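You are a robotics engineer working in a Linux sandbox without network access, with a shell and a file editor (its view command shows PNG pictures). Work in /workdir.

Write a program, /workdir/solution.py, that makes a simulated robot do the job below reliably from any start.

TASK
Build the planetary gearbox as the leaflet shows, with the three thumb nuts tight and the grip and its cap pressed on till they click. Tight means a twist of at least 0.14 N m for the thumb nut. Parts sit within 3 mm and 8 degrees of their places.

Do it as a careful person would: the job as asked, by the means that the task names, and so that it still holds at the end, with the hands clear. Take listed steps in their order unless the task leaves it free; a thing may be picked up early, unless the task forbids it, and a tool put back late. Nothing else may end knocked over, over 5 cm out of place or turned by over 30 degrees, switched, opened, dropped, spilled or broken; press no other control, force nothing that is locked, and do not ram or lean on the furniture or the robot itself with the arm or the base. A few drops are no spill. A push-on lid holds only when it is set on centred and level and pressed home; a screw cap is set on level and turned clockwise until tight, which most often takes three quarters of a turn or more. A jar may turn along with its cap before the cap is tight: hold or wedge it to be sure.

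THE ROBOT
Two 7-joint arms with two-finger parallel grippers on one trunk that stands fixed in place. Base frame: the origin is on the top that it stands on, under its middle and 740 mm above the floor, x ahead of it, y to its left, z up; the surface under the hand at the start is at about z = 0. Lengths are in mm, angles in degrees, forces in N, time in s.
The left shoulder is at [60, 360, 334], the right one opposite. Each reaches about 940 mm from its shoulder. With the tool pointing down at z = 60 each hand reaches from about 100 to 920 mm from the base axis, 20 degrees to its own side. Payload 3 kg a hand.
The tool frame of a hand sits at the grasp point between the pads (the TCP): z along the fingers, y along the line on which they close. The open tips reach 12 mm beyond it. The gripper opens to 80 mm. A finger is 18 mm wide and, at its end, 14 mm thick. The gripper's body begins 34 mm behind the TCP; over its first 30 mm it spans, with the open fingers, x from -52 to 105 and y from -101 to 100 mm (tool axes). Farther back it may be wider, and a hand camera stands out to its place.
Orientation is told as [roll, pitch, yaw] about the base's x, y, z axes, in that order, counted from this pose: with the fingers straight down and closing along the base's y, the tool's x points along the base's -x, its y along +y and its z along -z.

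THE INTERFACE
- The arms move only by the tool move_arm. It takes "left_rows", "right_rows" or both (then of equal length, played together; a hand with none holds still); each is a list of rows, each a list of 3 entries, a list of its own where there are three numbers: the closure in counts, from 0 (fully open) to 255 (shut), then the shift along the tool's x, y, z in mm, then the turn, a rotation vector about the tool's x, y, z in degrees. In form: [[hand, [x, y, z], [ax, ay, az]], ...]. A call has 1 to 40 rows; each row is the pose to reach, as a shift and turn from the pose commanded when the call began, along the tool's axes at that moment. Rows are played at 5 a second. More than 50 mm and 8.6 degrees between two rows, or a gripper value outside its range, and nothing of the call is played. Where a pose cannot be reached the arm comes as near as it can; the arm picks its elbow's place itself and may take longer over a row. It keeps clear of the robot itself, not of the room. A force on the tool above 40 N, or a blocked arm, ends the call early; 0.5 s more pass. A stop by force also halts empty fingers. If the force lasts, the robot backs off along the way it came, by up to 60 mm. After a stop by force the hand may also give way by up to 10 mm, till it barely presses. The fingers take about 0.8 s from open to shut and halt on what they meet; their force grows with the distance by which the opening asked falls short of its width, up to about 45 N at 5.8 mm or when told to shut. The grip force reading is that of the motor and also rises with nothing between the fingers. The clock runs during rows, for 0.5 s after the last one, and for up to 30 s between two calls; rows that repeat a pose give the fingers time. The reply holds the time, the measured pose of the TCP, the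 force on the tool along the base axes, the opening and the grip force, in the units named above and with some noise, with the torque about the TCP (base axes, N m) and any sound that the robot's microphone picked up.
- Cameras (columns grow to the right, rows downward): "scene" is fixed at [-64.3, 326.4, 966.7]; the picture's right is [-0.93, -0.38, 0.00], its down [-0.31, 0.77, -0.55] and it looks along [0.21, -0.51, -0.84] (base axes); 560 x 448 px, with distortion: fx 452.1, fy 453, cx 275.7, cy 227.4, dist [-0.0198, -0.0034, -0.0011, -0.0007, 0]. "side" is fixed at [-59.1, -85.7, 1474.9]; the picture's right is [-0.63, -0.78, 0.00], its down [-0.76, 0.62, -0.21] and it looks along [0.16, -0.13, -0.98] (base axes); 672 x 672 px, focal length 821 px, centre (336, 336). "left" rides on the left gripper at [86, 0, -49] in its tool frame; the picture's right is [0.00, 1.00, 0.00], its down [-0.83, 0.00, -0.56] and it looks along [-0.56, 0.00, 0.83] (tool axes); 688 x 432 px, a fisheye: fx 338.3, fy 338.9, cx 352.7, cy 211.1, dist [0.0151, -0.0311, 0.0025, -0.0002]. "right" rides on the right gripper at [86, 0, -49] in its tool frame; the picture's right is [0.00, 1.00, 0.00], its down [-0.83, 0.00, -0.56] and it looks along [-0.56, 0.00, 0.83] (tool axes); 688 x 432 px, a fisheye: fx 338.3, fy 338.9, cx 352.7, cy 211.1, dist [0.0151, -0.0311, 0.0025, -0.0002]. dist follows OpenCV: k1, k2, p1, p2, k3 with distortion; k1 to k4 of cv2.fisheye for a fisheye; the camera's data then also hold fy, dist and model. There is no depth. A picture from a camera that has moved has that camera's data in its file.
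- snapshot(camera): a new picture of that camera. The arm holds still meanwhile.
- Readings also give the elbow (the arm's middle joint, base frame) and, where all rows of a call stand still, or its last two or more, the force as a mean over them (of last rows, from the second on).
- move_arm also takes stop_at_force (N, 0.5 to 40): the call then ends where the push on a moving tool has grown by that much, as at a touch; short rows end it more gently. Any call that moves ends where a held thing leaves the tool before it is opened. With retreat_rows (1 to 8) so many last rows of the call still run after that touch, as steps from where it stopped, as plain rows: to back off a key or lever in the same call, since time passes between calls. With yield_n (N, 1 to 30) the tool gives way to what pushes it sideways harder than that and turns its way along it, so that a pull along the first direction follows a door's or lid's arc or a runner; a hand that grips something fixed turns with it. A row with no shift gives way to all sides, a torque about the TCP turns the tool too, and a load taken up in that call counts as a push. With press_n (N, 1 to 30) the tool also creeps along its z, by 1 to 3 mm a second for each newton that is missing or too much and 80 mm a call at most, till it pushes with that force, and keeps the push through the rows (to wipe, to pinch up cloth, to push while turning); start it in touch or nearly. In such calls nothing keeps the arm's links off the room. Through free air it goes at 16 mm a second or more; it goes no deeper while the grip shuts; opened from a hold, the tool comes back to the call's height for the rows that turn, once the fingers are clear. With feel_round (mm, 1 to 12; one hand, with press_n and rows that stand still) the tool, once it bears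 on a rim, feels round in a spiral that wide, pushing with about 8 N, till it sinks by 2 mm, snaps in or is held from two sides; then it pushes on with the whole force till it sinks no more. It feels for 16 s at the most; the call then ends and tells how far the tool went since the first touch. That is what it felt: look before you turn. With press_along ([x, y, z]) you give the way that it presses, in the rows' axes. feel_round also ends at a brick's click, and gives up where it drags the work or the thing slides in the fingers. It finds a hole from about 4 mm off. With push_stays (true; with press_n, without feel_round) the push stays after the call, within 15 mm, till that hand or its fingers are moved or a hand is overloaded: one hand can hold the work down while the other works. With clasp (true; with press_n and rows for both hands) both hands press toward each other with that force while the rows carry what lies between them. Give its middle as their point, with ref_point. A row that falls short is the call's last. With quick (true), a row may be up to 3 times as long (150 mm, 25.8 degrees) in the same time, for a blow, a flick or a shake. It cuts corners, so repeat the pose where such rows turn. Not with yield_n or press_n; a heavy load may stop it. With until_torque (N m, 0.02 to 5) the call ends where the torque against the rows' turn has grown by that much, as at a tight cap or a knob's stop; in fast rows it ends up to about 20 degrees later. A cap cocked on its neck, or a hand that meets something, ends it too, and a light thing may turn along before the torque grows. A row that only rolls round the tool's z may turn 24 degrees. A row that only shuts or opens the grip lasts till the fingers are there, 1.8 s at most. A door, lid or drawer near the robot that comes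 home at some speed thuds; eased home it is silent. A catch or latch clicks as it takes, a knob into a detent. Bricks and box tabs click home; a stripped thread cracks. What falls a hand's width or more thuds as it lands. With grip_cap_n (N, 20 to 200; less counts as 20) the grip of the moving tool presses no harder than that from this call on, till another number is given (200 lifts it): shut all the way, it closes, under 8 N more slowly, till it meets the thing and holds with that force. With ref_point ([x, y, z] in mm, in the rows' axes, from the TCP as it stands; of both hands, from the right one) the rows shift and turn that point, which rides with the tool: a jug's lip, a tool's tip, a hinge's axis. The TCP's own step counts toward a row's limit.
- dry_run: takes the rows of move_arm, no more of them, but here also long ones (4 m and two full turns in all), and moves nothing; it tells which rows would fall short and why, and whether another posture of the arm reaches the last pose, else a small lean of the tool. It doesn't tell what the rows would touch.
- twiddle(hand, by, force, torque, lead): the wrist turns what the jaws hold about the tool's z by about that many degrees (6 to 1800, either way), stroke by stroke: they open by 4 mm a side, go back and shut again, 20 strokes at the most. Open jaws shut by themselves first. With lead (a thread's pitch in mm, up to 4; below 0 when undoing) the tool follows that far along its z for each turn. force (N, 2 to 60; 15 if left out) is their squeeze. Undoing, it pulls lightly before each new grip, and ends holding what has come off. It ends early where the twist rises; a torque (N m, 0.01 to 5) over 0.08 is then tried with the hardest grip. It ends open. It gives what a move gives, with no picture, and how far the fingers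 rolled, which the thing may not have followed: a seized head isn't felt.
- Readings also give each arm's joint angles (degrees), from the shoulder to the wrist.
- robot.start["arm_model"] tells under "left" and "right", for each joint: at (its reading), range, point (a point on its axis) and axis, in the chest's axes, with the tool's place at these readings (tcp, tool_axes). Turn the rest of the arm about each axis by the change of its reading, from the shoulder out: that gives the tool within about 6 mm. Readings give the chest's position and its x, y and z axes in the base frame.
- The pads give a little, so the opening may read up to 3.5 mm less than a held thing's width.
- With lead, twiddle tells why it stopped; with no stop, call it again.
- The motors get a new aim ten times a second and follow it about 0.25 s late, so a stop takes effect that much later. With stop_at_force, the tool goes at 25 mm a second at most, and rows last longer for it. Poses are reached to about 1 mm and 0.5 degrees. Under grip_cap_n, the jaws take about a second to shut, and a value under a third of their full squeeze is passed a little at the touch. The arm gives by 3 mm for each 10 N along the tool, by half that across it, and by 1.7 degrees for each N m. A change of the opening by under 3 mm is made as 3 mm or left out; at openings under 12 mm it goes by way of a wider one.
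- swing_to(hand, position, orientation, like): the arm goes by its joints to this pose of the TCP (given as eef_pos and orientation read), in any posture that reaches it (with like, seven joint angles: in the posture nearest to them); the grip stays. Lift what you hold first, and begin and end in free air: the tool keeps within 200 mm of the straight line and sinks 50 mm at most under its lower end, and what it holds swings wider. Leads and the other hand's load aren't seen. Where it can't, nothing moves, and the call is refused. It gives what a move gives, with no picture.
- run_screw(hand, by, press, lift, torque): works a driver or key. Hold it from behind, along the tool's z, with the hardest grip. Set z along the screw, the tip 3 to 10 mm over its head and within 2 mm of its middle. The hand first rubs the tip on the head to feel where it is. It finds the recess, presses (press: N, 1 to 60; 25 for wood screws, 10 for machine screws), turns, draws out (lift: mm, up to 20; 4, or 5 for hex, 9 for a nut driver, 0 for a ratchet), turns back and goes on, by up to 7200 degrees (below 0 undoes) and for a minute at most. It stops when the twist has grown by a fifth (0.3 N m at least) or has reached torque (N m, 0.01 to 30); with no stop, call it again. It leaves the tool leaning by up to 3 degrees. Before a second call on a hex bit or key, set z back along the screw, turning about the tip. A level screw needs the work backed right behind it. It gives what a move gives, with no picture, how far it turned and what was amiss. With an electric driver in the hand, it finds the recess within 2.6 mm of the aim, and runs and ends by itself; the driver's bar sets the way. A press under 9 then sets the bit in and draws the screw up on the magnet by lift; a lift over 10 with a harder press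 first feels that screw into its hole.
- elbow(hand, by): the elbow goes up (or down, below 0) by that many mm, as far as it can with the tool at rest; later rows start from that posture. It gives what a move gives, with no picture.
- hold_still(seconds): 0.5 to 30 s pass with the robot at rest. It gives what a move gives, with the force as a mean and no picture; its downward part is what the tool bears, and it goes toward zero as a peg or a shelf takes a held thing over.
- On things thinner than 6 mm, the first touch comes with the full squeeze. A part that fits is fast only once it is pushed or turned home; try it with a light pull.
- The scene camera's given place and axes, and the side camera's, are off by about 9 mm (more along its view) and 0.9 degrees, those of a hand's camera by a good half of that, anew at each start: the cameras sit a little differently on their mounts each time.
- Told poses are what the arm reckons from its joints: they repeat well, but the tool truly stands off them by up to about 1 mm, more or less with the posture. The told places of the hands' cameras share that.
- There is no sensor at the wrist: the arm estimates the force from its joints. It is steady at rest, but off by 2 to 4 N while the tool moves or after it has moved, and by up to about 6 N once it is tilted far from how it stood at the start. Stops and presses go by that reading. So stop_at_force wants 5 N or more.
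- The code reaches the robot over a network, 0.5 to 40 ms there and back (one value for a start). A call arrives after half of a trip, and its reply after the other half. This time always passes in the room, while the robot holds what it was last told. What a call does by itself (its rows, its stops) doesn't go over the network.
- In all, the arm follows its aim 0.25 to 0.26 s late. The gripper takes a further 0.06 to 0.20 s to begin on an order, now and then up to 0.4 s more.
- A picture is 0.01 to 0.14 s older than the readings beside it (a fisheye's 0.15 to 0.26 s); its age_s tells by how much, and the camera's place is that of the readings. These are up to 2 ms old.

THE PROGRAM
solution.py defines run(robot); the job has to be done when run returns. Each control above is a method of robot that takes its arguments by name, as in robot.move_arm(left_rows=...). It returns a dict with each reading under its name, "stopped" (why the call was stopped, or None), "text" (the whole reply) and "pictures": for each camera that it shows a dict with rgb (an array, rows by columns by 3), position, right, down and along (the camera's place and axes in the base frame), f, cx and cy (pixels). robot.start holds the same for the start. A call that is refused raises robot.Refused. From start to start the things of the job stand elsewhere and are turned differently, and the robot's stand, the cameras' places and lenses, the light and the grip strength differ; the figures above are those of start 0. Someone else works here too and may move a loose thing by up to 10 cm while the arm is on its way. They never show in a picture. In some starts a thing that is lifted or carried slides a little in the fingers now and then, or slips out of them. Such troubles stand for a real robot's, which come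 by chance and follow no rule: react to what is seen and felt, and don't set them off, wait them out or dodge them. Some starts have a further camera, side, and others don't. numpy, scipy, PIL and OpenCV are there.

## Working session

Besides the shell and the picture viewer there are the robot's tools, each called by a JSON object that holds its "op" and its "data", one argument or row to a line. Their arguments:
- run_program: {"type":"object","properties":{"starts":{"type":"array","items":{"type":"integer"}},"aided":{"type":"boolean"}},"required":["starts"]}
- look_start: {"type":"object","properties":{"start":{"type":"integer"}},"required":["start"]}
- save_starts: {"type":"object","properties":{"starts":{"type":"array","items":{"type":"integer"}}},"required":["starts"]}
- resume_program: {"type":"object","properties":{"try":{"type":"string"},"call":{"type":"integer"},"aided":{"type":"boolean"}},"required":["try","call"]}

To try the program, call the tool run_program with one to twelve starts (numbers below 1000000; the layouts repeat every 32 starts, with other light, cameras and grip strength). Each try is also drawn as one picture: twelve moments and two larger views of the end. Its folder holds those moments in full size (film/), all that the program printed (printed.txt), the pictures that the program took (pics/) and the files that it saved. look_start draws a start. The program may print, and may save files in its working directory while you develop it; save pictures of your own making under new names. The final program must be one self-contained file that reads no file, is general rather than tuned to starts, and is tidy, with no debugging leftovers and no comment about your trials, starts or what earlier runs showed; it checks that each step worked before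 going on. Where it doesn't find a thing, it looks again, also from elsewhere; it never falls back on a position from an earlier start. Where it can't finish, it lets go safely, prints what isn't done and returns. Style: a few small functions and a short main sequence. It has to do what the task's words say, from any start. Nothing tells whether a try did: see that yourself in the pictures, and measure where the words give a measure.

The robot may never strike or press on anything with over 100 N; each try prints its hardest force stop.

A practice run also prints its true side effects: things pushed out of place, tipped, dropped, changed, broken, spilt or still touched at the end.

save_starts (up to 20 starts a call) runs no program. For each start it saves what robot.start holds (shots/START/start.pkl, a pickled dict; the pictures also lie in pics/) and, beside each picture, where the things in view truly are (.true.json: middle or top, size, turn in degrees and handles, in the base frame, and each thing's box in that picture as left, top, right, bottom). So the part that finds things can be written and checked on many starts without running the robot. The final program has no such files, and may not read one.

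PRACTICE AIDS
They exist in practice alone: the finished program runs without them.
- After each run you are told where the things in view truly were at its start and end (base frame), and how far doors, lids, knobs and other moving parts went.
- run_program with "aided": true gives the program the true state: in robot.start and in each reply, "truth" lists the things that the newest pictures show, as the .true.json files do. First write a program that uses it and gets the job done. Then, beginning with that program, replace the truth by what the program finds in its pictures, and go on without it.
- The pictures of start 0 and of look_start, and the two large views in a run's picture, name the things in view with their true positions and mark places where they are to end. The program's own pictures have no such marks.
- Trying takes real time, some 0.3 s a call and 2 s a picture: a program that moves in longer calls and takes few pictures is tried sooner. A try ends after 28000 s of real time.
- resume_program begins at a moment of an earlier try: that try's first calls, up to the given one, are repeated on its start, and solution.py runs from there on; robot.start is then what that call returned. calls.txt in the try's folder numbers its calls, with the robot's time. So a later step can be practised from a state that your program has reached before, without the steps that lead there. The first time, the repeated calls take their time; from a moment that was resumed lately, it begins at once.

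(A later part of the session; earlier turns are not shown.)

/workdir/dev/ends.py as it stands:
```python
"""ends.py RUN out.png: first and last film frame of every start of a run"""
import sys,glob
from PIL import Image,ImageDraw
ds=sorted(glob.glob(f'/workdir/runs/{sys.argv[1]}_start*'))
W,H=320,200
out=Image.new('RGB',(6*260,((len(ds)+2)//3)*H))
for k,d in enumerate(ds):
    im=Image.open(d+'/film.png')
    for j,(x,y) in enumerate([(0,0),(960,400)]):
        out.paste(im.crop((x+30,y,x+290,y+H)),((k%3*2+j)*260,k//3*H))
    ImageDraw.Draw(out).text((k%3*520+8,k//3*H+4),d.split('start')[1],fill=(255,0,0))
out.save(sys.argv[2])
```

```bash
cd /workdir; ls; ls dev; cmp solution.py dev/old/v037/solution.py && echo same; wc -l solution.py
```

```text
__pycache__
dev
pics
runs
shots
solution.py
start0
ba.py
cal23_left.pkl
cal23_right.pkl
cam.py
devlib.py
e1.py
e10.py
e11.py
e12.py
e13.py
e14.py
e15.py
e16.py
e17.py
e18.py
e19.py
e2.py
e20.py
e21.py
e22.py
e3.py
e4.py
e5.py
e6.py
e7.py
e8.py
e9.py
ends.py
guard.pkl
guard2.pkl
guardp.npy
lay.py
layouts.pkl
lib0.py
mk.sh
mont.py
off.py
ol.py
old
ovl.py
plan.py
plan.txt
plan1.txt
plan2.txt
plan3a.txt
plan3b.txt
plan4a.txt
plan4b.txt
pm.py
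prof.py
route_old.txt
s1_basics.py
s2_room.py
s2b_parts.py
s3_arm.py
s4_sight.py
s5_bench.py
s6_work.py
sh.py
shapefit.py
t1.py
t10.py
t11.py
t12.py
t13.py
t14.py
t15.py
t16.py
t17.py
t18.py
t19.py
t2.py
t20.py
t21.py
t22.py
t23.py
t24.py
t25.py
t26.py
t27.py
t28.py
t29.py
t3.py
t30.py
t31.py
t32.py
t33.py
t34.py
t35.py
t36.py
t37.py
t38.py
t39.py
t4.py
t40.py
t41.py
t42.py
t43.py
t44.py
t45.py
t46.py
t47.py
t48.py
t49.py
t5.py
t6.py
t7.py
t8.py
t9.py
vis.py
same
1550 solution.py
```

```bash
cd /workdir/dev; python3 ends.py 037 /tmp/e.png; ls -la /tmp/e.png; ls /workdir/runs | tail -14
```

```text
-rw-r--r-- 1 agent agent 1730872 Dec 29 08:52 /tmp/e.png
036_start320
036_start321
037_start316
037_start322
037_start323
037_start324
037_start325
037_start326
037_start327
037_start328
037_start329
037_start330
037_start331
037_start332
```

View /tmp/e.png

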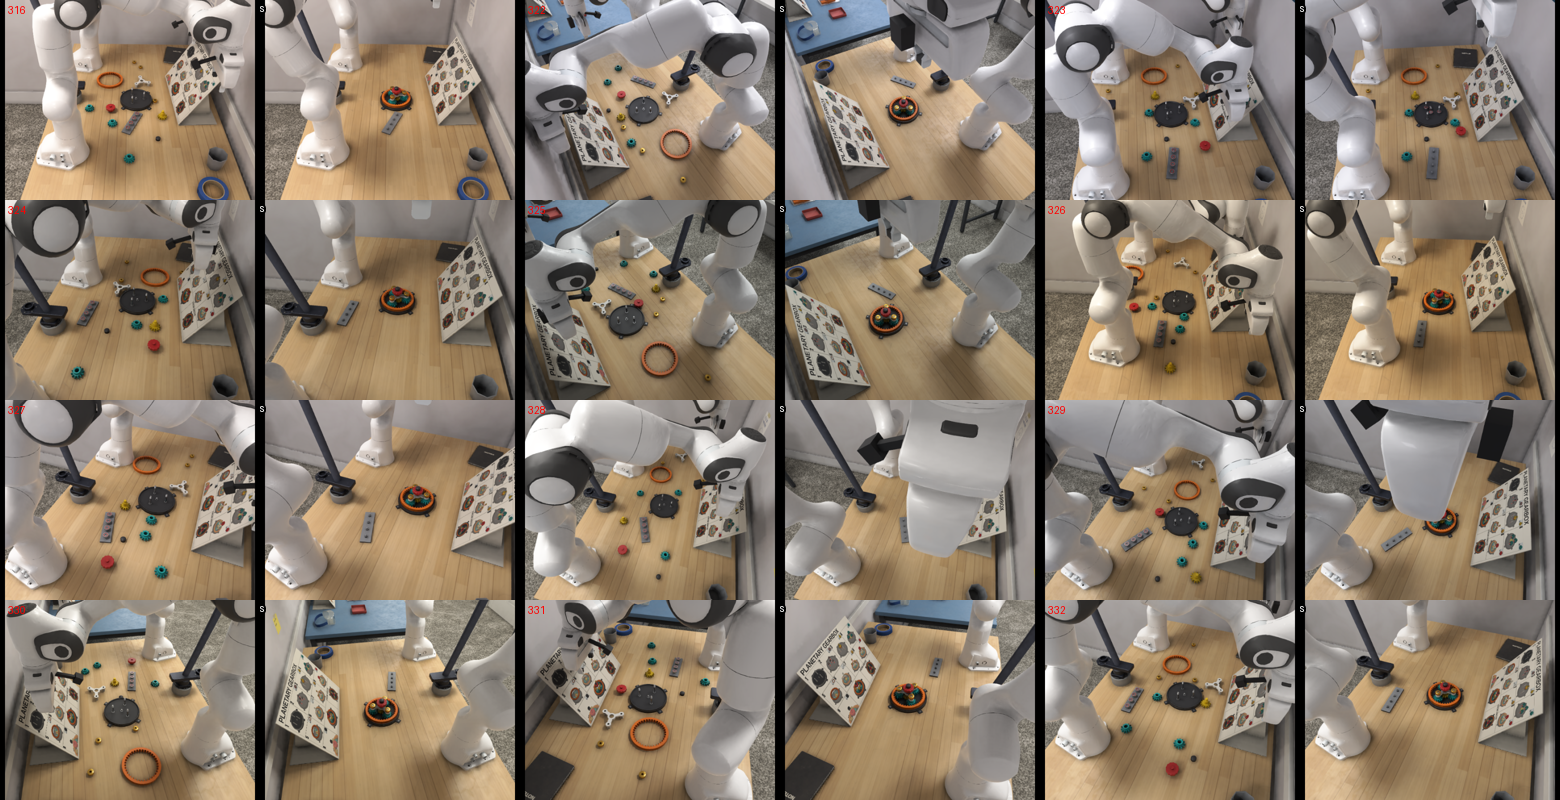

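```bash
cd /workdir/dev; cat s4_sight.py
```

```text
# ---------------------------------------------------------------- pictures

def ramp(values, none, full):
    return np.clip((values - none) / (full - none), 0, 1)


WOOD = 0.21, -0.35, 130  # about the table top's redness, blueness and brightness
HUES = {  # how much a pixel looks like each colour, from its redness, blueness and brightness against the wood's
    "teal": lambda red, blue, light: ramp(red, -0.25, -0.75),
    "red": lambda red, blue, light: ramp(red, 0.1, 0.5) * ramp(blue + 0.4 * red, -0.05, 0.1),
    "pink": lambda red, blue, light: ramp(blue, 0.1, 0.2) * np.maximum(
        ramp(red, -0.14, 0.16), ramp((red + 0.15) * light, 0.015, 0.06) * ramp(light, 1.5, 1.2)),
    "yellow": lambda red, blue, light: ramp(blue, -0.1, -0.45) * ramp(red + 0.25 * blue, 0.2, 0.1),
    "orange": lambda red, blue, light: ramp(red, 0.1, 0.35) * ramp(blue + 0.4 * red, 0.15, 0.0),
    "white": lambda red, blue, light: ramp(blue, 0.06, 0.2) * ramp(abs(red + 0.14), 0.25, 0.15) * ramp(light, 0.4, 0.55),
    "grey": lambda red, blue, light: ndimage.grey_closing(np.maximum(ramp(blue, 0.05, 0.2), ramp(red, 0.08, 0.25)), 5),
    "steel": lambda red, blue, light: ramp(light, 0.35, 0.75) * ramp(blue, 0.05, 0.15),
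    "black": lambda red, blue, light: ramp(light - np.clip(blue, 0, 0.25), 0.55, 0.3) * ramp(abs(red + 0.05), 0.4, 0.3),
}


def pick(image, pixels):
    """An image's values at these places (column, row); zero outside it."""
    places = pixels.reshape(-1, pixels.shape[-2], 2).astype(np.float32)
    return cv2.remap(image, places, None, cv2.INTER_LINEAR).reshape(pixels.shape[:-1] + image.shape[2:])


def hand_solids(opening):
    """The fingers and the gripper's body, as its camera sees them."""
    half = opening / 2
    knee = block((-11, 11), (half + 11, half + 27), [-27])
    finger = [block((-10, 10), (half - 1, half + 15), (-11, 11)),
              np.vstack([block((-10, 10), (half + 2, half + 15), [-9]), knee]),
              np.vstack([knee, block((-13, 13), (half + 5, half + 30), [-38])])]
    body = [block((-20, 20), (y, y + 25), (-60, -34)) for y in range(-100, 100, 25)]
    return finger + [solid * [1, -1, 1] for solid in finger] + body


class View:
    """A picture from a hand camera, with the tool's pose and the camera's mount."""

    def __init__(self, picture, tool, mount, opening):
        self.tool, self.mount = tool, mount
        self.focus = np.array([picture["f"], picture["fy"]])
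        self.centre = np.array([picture["cx"], picture["cy"]])
        self.lens = np.r_[picture["dist"][::-1], 1]
        self.rgb = cv2.GaussianBlur(picture["rgb"].astype(np.float32), (0, 0), 0.7) + 4
        green = self.rgb[..., 1]
        red, blue = np.log(self.rgb[..., 0] / green), np.log(self.rgb[..., 2] / green)
        usual = WOOD
        for spread in (0.18, 0.13):
            self.wood = (abs(red - usual[0]) < spread) & (abs(blue - usual[1]) < spread)
            wood = ndimage.binary_erosion(self.wood & (green > 50), iterations=3)
            if wood.sum() > 500:
                usual = [np.median(tone[wood]) for tone in (red, blue, green)]
        self.tones = red - usual[0], blue - usual[1], green / usual[2]
        self.hues = {}
        rows, columns = np.indices(green.shape)
        in_lens = np.hypot(columns - self.centre[0], rows - self.centre[1]) < 1.02 * self.focus[0]
        self.clear = (in_lens * (1 - self.cover(hand_solids(opening), tool))).astype(np.float32)

    def hue(self, name):
        if name not in self.hues:
            self.hues[name] = HUES[name](*self.tones).astype(np.float32) * self.clear
        return self.hues[name]

    def without(self, parts):
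        """The same view, less what these parts fill."""
        view = copy.copy(self)
        view.hues = {}
        for part in parts:
            view.clear = view.clear * (1 - cv2.dilate(self.cover(part.kind.solids, part.pose), np.ones((5, 5))))
        return view

    def wood_round(self, place, radius):
        """Whether bare table shows round a place."""
        return pick(self.wood.astype(np.float32), self.project(place + polar(radius, np.arange(0, 360, 15)))).mean() > 0.5

    def project(self, points, nudge=np.eye(4)):
        local = carry(np.linalg.inv(self.tool @ self.mount @ nudge), points)
        aside = length(local[..., :2]) + 1e-9
        angle = np.minimum(np.arctan2(aside, local[..., 2]), 1.5)
        return local[..., :2] * (angle * np.polyval(self.lens, angle ** 2) / aside)[..., None] * self.focus + self.centre

    def cover(self, solids, pose):
        """The pixels that these convex solids fill."""
        image = np.zeros(self.rgb.shape[:2], np.uint8)
        for solid in solids:
            corners = np.round(16 * self.project(carry(pose, solid))).astype(np.int32)
            cv2.fillConvexPoly(image, cv2.convexHull(corners), 1, shift=4)
        return image


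def contrast(inside, margin):
    """A filter that takes the mean round a shape from the mean in it."""
    band = cv2.dilate(inside, cv2.getStructuringElement(cv2.MORPH_ELLIPSE, (2 * margin + 1,) * 2)) - inside
    return (inside / max(inside.sum(), 1) - band / max(band.sum(), 1)).astype(np.float32)


def spots(view, kind, grid):
    """Places on a level grid where the picture may show such a part, the likeliest first."""
    step = length(grid[1, 0] - grid[0, 0])
    plan = pick(view.hue(kind.hue), view.project(grid + kind.waist * UP))
    size = int(kind.radius / step) + 6
    inside = np.zeros((2 * size + 1,) * 2, np.uint8)
    cv2.circle(inside, (size, size), round(kind.blob[1] / step), 1, -1)
    if kind.blob[0]:
        cv2.circle(inside, (size, size), int(kind.blob[0] / step), 0, -1)
    score = cv2.filter2D(plan, -1, contrast(inside, 4), borderType=cv2.BORDER_CONSTANT)
    peaks = (score == ndimage.maximum_filter(score, int(kind.radius / step) + 3)) & (score > 0.12)
    return grid[peaks][np.argsort(-score[peaks])]


def align(view, kind, pose, reach):
    """Slides the model by up to that many mm, and turns it, till it covers its colour best: (contrast, pose)."""
    middle = carry(pose, kind.waist * UP)
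    rates = (view.project(middle + np.eye(3)[:2]) - view.project(middle)).T
    pad = int(reach * length(rates).max()) + 2
    image = cv2.copyMakeBorder(view.hue(kind.hue) + 0.3 * (1 - view.clear), *[pad] * 4, cv2.BORDER_CONSTANT, value=0.3)
    best = (-1, pose)
    for yaw in np.linspace(0, kind.period, kind.trials, endpoint=False):
        turned = pose @ frame(rotvec=yaw * UP)
        template = contrast(view.cover(kind.solids, turned), 3)
        x, y, width, height = cv2.boundingRect((template != 0).astype(np.uint8))
        if width:
            scores = cv2.matchTemplate(image[y:y + height + 2 * pad, x:x + width + 2 * pad],
                                       template[y:y + height, x:x + width], cv2.TM_CCORR)
            _, score, _, place = cv2.minMaxLoc(scores)
            shift = np.linalg.lstsq(rates, np.subtract(place, pad), rcond=0.05)[0]
            best = max(best, (score, frame([*shift, 0]) @ turned), key=lambda found: found[0])
    return best


def outline(view, solids, pose):
    """Points on the silhouette of convex solids, in their own frame, and the way out of it in the picture."""
    points, normals = [], []
    for solid in solids:
        corners = view.project(carry(pose, solid))
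        order = cv2.convexHull(corners.astype(np.float32), returnPoints=False)[:, 0]
        sides = corners[np.roll(order, -1)] - corners[order]
        ends = np.r_[0, np.cumsum(length(sides))]
        side, share = np.divmod(np.interp(np.arange(0, ends[-1], 2), ends, np.arange(len(ends))), 1)
        side = side.astype(int) % len(order)
        points.append(solid[order[side]] * (1 - share[:, None]) + solid[np.roll(order, -1)[side]] * share[:, None])
        normals.append(sides[side, ::-1] * [1, -1] / length(sides[side])[:, None])
    points, normals = np.vstack(points), np.vstack(normals)
    beyond = view.project(carry(pose, points))[:, None] + normals[:, None] * [[2], [3.5]]
    outer = pick(view.cover(solids, pose).astype(np.float32), beyond).max(1) < 0.6
    return points[outer], normals[outer]


def find_edges(view, kind, pose, reach):
    """The points of the model's outline near which its colour ends, with those edges and their normals.

    Also counts the points that are in sight and those that lie right on an edge.
    """
    points, normals = outline(view, kind.solids, pose)
    if not len(points):
        return points, normals, normals, np.zeros(2)
    pixels = view.project(carry(pose, points))
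    steps = np.arange(-reach - 2, reach + 2.1, 0.5)
    probes = pixels[:, None] + steps[:, None] * normals[:, None]
    likeness, colour, clear = (pick(image, probes) for image in (view.hue(kind.hue), view.rgb, view.clear))
    clear = np.minimum(clear[:, :-8], clear[:, 8:]) > 0.9
    fall = (likeness[:, :-8] - likeness[:, 8:]) * clear
    slope = length(colour[:, 3:-5] - colour[:, 5:-3]) * ramp(fall, 0.1, 0.6) * (1 - 0.5 * (steps[4:-4] / reach) ** 2)
    best = slope.argmax(1)
    weights = (slope * (abs(np.arange(slope.shape[1]) - best[:, None]) < 3)) ** 3 + 1e-12
    offsets = weights @ steps[4:-4] / weights.sum(1)
    seen = clear[:, clear.shape[1] // 2]
    good = seen & (fall[np.arange(len(best)), best] > 0.25)
    counts = np.array([seen.sum(), (good & (abs(offsets) < 1.3)).sum()])
    return points[good], (pixels + offsets[:, None] * normals)[good], normals[good], counts


def fit(views, kind, pose, slack, reaches=(5, 3, 2), pivot=None, mount_slack=None):
    """Moves the model till its outline lies on the pictures' edges; returns the pose and the share that does.

    The slack tells how freely it shifts and turns in the pivot's axes; with mount_slack the camera's mount gives too.
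    """
    pivot = pose if pivot is None else pivot
    slack = np.r_[slack, np.zeros(6) if mount_slack is None else mount_slack]
    free, change = slack > 0, np.zeros(12)

    def moved(values):
        change[free] = values
        return pivot @ frame(change[:3], change[3:6]) @ np.linalg.inv(pivot) @ pose, frame(change[6:9], change[9:])

    def misses(values):
        trial, nudge = moved(values)
        further = np.linalg.inv(nudged) @ nudge
        pixels = np.concatenate([((view.project(carry(trial, points), further) - edges) * normals).sum(1)
                                 for view, (points, edges, normals, _) in zip(views, found)])
        return np.r_[pixels / (1 + pixels ** 2) ** 0.25, values / slack[free]]  # far edges count for less

    current, nudged = moved(change[free])
    for reach in reaches:
        found = [find_edges(view, kind, current, reach) for view in views]
        current, nudge = moved(least_squares(misses, change[free], max_nfev=10).x)
        for view in views:
            view.mount = view.mount @ np.linalg.inv(nudged) @ nudge
        nudged = nudge
    counts = np.array([find_edges(view, kind, current, 2)[3] for view in views])
    return current, counts[:, 1] / np.maximum(counts[:, 0], 25)


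def table_grid(centre, half_depth, half_width):
    x, y = np.meshgrid(np.arange(-half_depth, half_depth, 2.0), np.arange(-half_width, half_width, 2.0), indexing="ij")
    return np.stack([x + centre[0], y + centre[1], 0 * x], -1)


def locate(view, kind, guess, reach=8.0, rise=0.0):
    """The upright part near this guess, with a score from 0 to 1."""
    strength, pose = align(view, kind, guess, reach)
    if strength < 0.2:
        return Part(kind, pose, 0.0)
    pose, shares = fit([view], kind, pose, [10, 10, rise, 0, 0, 5 * (kind.trials > 1)], (4, 2))
    return Part(kind, pose, shares[0] * min(1.0, 0.35 + strength))


def patch(view, kind, point):
    """The pixels (column, row) of the patch of a kind's colour that lies most plainly about a point on the table."""
    labels, _ = ndimage.label(view.hue(kind.hue) > 0.5)
    near = view.cover([drum((kind.radius + 10, 0), (kind.radius + 10, 50))], frame([*point[:2], 0]))
    inside, sizes = (np.bincount(values, minlength=labels.max() + 2)[1:] for values in (labels[near > 0], labels.ravel()))
    return np.argwhere(labels == np.argmax(inside ** 3 / (sizes + 1) ** 2) + 1)[:, ::-1]


def rough_pose(views, kind, point):
    """The pose in which the model reaches as far as its colour does, in all directions of all pictures."""
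    def misses(values):
        corners = carry(frame(values[:3], values[3:]), np.vstack(kind.solids) - kind.waist * UP)
        return np.concatenate([(view.project(corners) @ ways).max(0) - reach for view, reach in zip(views, reaches)])

    ways = polar(1, np.arange(0, 360, 15))[:, :2].T
    reaches = [(patch(view, kind, point) @ ways).max(0, initial=-999) for view in views]
    turns = Rotation.random(16, random_state=0).as_rotvec(degrees=True)
    best = min((least_squares(misses, [*point[:2], 15, *turn], loss="soft_l1", max_nfev=40) for turn in [UP, *turns]),
               key=lambda result: result.cost).x
    return frame(best[:3], best[3:]) @ frame(-kind.waist * UP)


def examine(views, kind, point):
    """The part near a point, in whatever way it lies; of ways that look alike, one that rests flat on the table."""
    rough, flip = rough_pose(views, kind, point), about(kind.waist * UP, (180, 0, 0))
    x, y, _ = carry(rough, kind.waist * UP)
    level = frame((x, y, 0), bearing_of(rough[:3, 0]) * UP)
    guesses = [(rough, 1), (rough @ flip, 1), (frame((kind.height - 2 * kind.waist) * UP) @ level @ flip, 0)] \
        + [(frame(rest * UP) @ level, 0) for rest in kind.rests]
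    found = []
    for guess, free in guesses:
        for spin in (0, 1 / 3, -1 / 3)[:kind.trials if kind not in (BEARING, RACE, RING) or guess[2, 2] > -0.1 else 0]:
            pose = guess @ frame(rotvec=spin * min(kind.period, 30) * UP)
            pose, shares = fit(views, kind, pose, [5, 5, 5 * free, 10 * free, 10 * free, 10], (8, 5, 3, 2),
                               pose @ frame(kind.waist * UP))
            part = Part(kind, pose, shares.mean())
            found.append((part.score - free * 0.04 * min(2 + abs(part.heights.min()), 5), part))
    return max(found, key=lambda entry: entry[0])[1]


def find_leaflet(views):
    """The pose of the leaflet's front edge, where white paper begins over its whole width; None if it doesn't show."""
    best = (0.45, None)
    for yaw in np.arange(-10, 11):
        pose = frame((520, 0, 0), yaw * UP)
        grid = carry(pose, table_grid((0, 0), 140, 560))
        pixels = [view.project(grid) for view in views]
        white = sum(pick(view.hue("white"), at) for view, at in zip(views, pixels))
        seen = sum(pick(view.clear, at) for view, at in zip(views, pixels))
        strips = cv2.blur(white / np.maximum(seen, 0.5), (LEAFLET_WIDTH // 2, 3))
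        _, score, _, (column, row) = cv2.minMaxLoc(strips[4:] - strips[:-4])
        if score > best[0]:
            best = (score, frame(grid[row, column], yaw * UP))
    return best[1]
```

```bash
cd /workdir/dev; cat s5_bench.py
```

```text
# ---------------------------------------------------------------- the table and what lies on it

LUGS = polar(94, [45, 135, 225, 315])
LUG_CORNERS = polar(98, np.add.outer([41, 49], [0, 90, 180, 270]).ravel(), 4)
CALIBRATION = [  # the hand's turn and lean, and its place over the base
    (0, 0, (-40, 0, 220)), (0, 0, (0, 50, 110)), (40, 22, (0, 0, 120)), (85, 0, (0, 0, 100)), (20, 0, (0, -50, 110)),
    (-40, 0, (0, 0, 100)), (-85, 22, (0, 0, 120)), (-105, 0, (-40, 0, 220)), (-145, 0, (0, 0, 100))]
OUTLOOKS = [  # for the right hand, mirrored for the left: the eye, what it looks at, the yaw
    ((350, -230, 420), (350, -230, 0), 0), ((190, 70, 380), (140, 90, 0), 15), ((280, -540, 400), (220, -540, 0), -45),
    ((470, -150, 330), (470, -150, 0), 30), ((430, -450, 330), (430, -450, 0), -30), ((250, -130, 280), (150, -130, 0), 60),
    ((130, -640, 330), (60, -540, 0), -80), ((330, -340, 260), (230, -340, 0), 0)]
SIGHTS = np.array([(yaw, rise) for yaw in range(0, 360, 30) for rise in (56, 80, 105)])  # for looking at one spot


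def turned(pose, period):
    """The poses in which a part looks just the same."""
    return np.array([pose @ frame(rotvec=yaw * UP) for yaw in np.arange(0, 360, period)])


class Bench:
    """Knows the two arms, the base, the loose parts and the parts that are built in."""

    def __init__(self, robot):
        self.room = Room([Kinematics(robot.start, side).shoulder for side in ("right", "left")])
        self.arms = [Arm(robot, side, self.room) for side in ("right", "left")]
        self.arms[0].other, self.arms[1].other = self.arms[::-1]
        self.base = None
        self.loose, self.built, self.pegs = [], [], []
        self.stray = None            # a part that was let go or lost and not seen since, where it was last
        self.builder = self.arms[0]  # the arm that gets best at the seat in hand
        self.vain_hunts = 0

    def built_parts(self):
        return [Part(seat.kind, self.base @ seat.pose) for seat in self.built]

    def parts(self):
        return self.loose + self.built_parts()

    # ---- obstacles

    def mind(self, but=None, building=False):
        """Tells the room what stands on the table, but for one part; when building, the base's plate doesn't count."""
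        drums = [(*place, *size) for place in self.pegs for size in ((24, 6), (4, 20))]
        drums += [drum for part in self.parts() if part is not but for drum in part.drums()]
        drums += [(*post[:2], 4, 60) for post in carry(self.base, POSTS)]
        if not building:
            drums += [(*self.base[:2, 3], 86, 15)] + [(*lug[:2], 13, 7) for lug in carry(self.base, LUGS)]
        self.room.drums = np.array(drums)

    def on_table(self, place):
        """Whether a place is on the table, off the leaflet and the robot."""
        return (-70 < place[0] < CLUTTER_FROM + 20 and abs(place[1] - self.base[1, 3]) < 650
                and self.room.leaflet_gaps(np.r_[place, 0]) > 0 and drum_gaps(np.r_[place, 0, 0], self.room.feet) > 0)

    def lies_free(self, place):
        return self.on_table(place) and length(place - self.base[:2, 3]) > 88

    # ---- looking

    def whole_table(self):
        return table_grid((300, self.base[1, 3]), 380, 660)

    def plain(self, view, kind):
        """The view less the known parts of that kind's colour."""
        return view.without([part for part in self.parts() if part.kind.hue == kind.hue or kind is RACE])

    def off_base(self, view, kind):
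        """The view less the base, for a kind that has its colour."""
        return view.without([Part(BASE, self.base)]) if kind in (CAP, RACE) else view

    def rest_of(self, view, kind):
        """The view less all known things that could be mixed up with a loose part of that kind."""
        return self.off_base(self.plain(view, kind), kind)

    def candidates(self, view, kind, grid):
        """The loose parts of a kind that a picture shows; a bearing lies on its holder or on the bare table."""
        for rest in kind.rests:
            places = [place for place in spots(view, kind, grid + rest * UP) if self.lies_free(place[:2])
                      and (len(kind.rests) == 1 or view.wood_round(place + 3 * UP, 16) == (rest == 0))]
            for place in places[:COUNTS[kind] + 4]:
                part = locate(view, kind, frame(place))
                part.distance = length(view.tool[:3, 3] - place)
                if part.score > 0.62 and part.distance < 650:
                    yield part

    def notice(self, view, centre=None, reach=150, kinds=COUNTS):
        """Notes the loose parts that a picture shows round a place, or anywhere, and returns them."""
        grid = self.whole_table() if centre is None else table_grid(centre, reach, reach)
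        view, noticed = view.without(self.built_parts()), []
        for kind in kinds:
            noticed += [part for part in self.candidates(self.off_base(view, kind), kind, grid)
                        if not any(overlap(part, other) for other in noticed + self.loose)]
        for part in noticed:
            same = [other for other in self.loose if other.kind is part.kind and length(other.place - part.place) < 18]
            if all(part.distance < other.distance + 60 or part.distance < 200 for other in same):
                self.loose = [other for other in self.loose if other not in same] + [part]
            if part.pose[2, 3] > 10 and all(length(peg - part.place) > 18 for peg in self.pegs):
                self.pegs.append(part.place)
        self.mind()
        return [part for part in noticed if part in self.loose]

    def missing(self):
        return [kind for kind, count in COUNTS.items() if sum(part.kind is kind for part in self.loose + self.built) < count]

    def outlook(self, arm, number):
        """A picture of the table from high up, or None where the arm can't take it."""
        eye, target, yaw = OUTLOOKS[number]
        side = np.array([1, 1 if arm.side == "right" else -1, 1])
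        eye, target = eye * side, target * side
        eye[1] = min(eye[1], self.room.wall - 230)
        try:
            arm.go_above([viewing_pose(eye, target, side[1] * yaw + turn) for turn in (0, 15, -15)])
            return arm.look()
        except Trouble:
            return None

    def find_base(self):
        for number in (0, 3, 1, 5):
            for arm in self.arms:
                view = self.outlook(arm, number)
                places = spots(view, PLATE, table_grid((340, 0), 220, 420)) if view else []
                for base in (locate(view, PLATE, frame(place), 25, 10) for place in places[:3]):
                    if base.score > 0.6:
                        self.base = frame([*base.place, 0])
                        self.room.wall = base.place[1] + 850
                        return self.mind()
        raise Trouble("the base is not to be seen")

    def calibrate(self, arm):
        """Finds how the camera sits on the hand, and the base as this arm reckons, from pictures all round the base."""
        heading, views = bearing_of(self.base[:3, 3] - arm.shoulder), []
        for turn, lean, offset in CALIBRATION:
            goals = [frame(self.base[:3, 3], (heading + turn + more) * UP) @ frame(rotvec=(0, lean, 0)) @ tool_pose(offset)
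                     for more in (0, -12, 12)]
            if arm.options(goals):
                arm.go_above(goals)
                views.append(arm.look())
        pose, _ = fit(views, PLATE, self.base, [20, 20, 3, 0, 0, 0], (40, 20, 10, 5), mount_slack=[8, 8, 8, 1, 1, 1])
        pose = max(turned(pose, 1), key=lambda base: sum(
            pick(view.hue("steel"), view.project(carry(base, POSTS + 57 * UP))).sum()
            + pick(view.hue("black"), view.project(carry(base, LUG_CORNERS))).sum() for view in views))
        pose, shares = fit(views, BASE, pose, [20, 20, 3, 0, 0, 3], (6, 3, 2), mount_slack=[8, 8, 8, 1, 1, 1])
        if len(views) < 5 or np.median(shares) < 0.7:
            raise Trouble(f"the {arm.side} camera's pictures of the base don't agree")
        arm.mount = views[0].mount
        arm.base = self.base = pose
        self.mind()

    def survey(self):
        """Finds the base, the leaflet and the parts."""
        for arm in self.arms:
            arm.go(frame((-30, 0, 70)) @ arm.aim)
            arm.swing(PARKED)
        self.find_base()
        views = []
        for arm in self.arms:
            self.calibrate(arm)
            views += [view for view in (self.outlook(arm, number) for number in (1, 0, 2)) if view]
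        leaflet = find_leaflet(views)
        if leaflet is not None:
            self.room.leaflet, self.room.leaflet_reach = leaflet, LEAFLET_WIDTH / 2 + 15
        for view in views:
            self.notice(view)
        for arm in self.arms:
            for number in range(3, len(OUTLOOKS)):
                view = self.outlook(arm, number) if self.missing() else None
                if view:
                    self.notice(view, kinds=self.missing())

    def close_ups(self, arms, point, distance=150, costs=0.0):
        """Yields pictures of a point from three sides, taken by the handiest of these arms."""
        def effort(arm):
            least = {number: cost for cost, number, _ in arm.options(goals, arm.opening, 0, costs)[::-1]}
            return sum(sorted([*least.values(), 99, 99, 99])[:3])

        yaws, rises = SIGHTS.T
        eyes = distance * polar(-np.cos(np.radians(rises)), yaws, np.sin(np.radians(rises)))
        goals, costs = [viewing_pose(point + eye, point, yaw) for eye, yaw in zip(eyes, yaws)], costs + rises / 6
        self.mind()
        arm = min(arms, key=effort)
        for _ in range(3):
            number = arm.go_above(goals, arm.opening, 0, costs)
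            yield arm.look()
            costs = costs + 20 * (length(eyes - eyes[number]) < 0.7 * distance)

    def lookouts(self, last):
        """Yields pictures of the table, first round the place where a part was last."""
        with contextlib.suppress(Trouble):
            yield from self.close_ups(self.arms, np.r_[last, 0], 280)
        yield from filter(None, (self.outlook(arm, number) for arm in self.arms for number in range(len(OUTLOOKS))))

    def clues(self, view, kind):
        """The likeliest points of the table, near the camera, at which a picture shows a kind's colour."""
        points = spots(self.rest_of(view, kind), kind, self.whole_table())
        return [point for point in points if self.on_table(point[:2]) and length(point - view.tool[:3, 3]) < 550][:5]

    def inspect(self, looks, point):
        """Looks closely at a point for a part that has one of these looks; notes it and tells whether it is there."""
        views = list(self.close_ups(self.arms, point + 25 * UP))
        for look in looks:
            part = examine([self.rest_of(view, look) for view in views], look, point)
            if part.score > 0.7 and length(part.middle - point) < 45 + look.radius:
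                askew = not (part.lies_flat and self.lies_free(part.place))
                self.loose.append(Part(looks[0], part.pose, part.score, askew=askew))
                return True
        return False

    def hunt(self, kind, last):
        """Looks for a part that may lie anywhere and any way up, by inspecting the spots of its colour."""
        looks, tried = [BEARING, RACE] if kind is BEARING else [kind], []
        for view in self.lookouts(last):
            points = [point for look in looks for point in self.clues(view, look)]
            for point in sorted(points, key=lambda point: length(point[:2] - last))[:1 + len(looks)]:
                if all(length(point - other) > 25 for other in tried):
                    tried.append(point)
                    with contextlib.suppress(Trouble):
                        if self.inspect(looks, point):
                            return
        self.vain_hunts += 1

    def find(self, kind):
        """The loose parts of a kind, or only the one that is askew; looks for a stray one first."""
        if self.stray or all(part.kind is not kind for part in self.loose):
            last, self.stray = self.stray.place if self.stray else self.base[:2, 3], None
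            self.hunt(kind, last)
        parts = [part for part in self.loose if part.kind is kind]
        if not parts:
            raise Trouble(f"no {kind.name} is to be seen")
        return [part for part in parts if part.askew] or parts

    def park(self):
        for arm in self.arms:
            if not arm.is_parked:
                arm.swing(PARKED)


def overlap(part, other):
    """Whether a part would lie within a thing of the same look: a nut in the sun gear, a cap in a bearing's shadow."""
    gap = length(part.place - other.place)
    return (part.kind, other.kind) in ((NUT, SUN), (CAP, BEARING), (BEARING, GRIP)) and gap < 30
```

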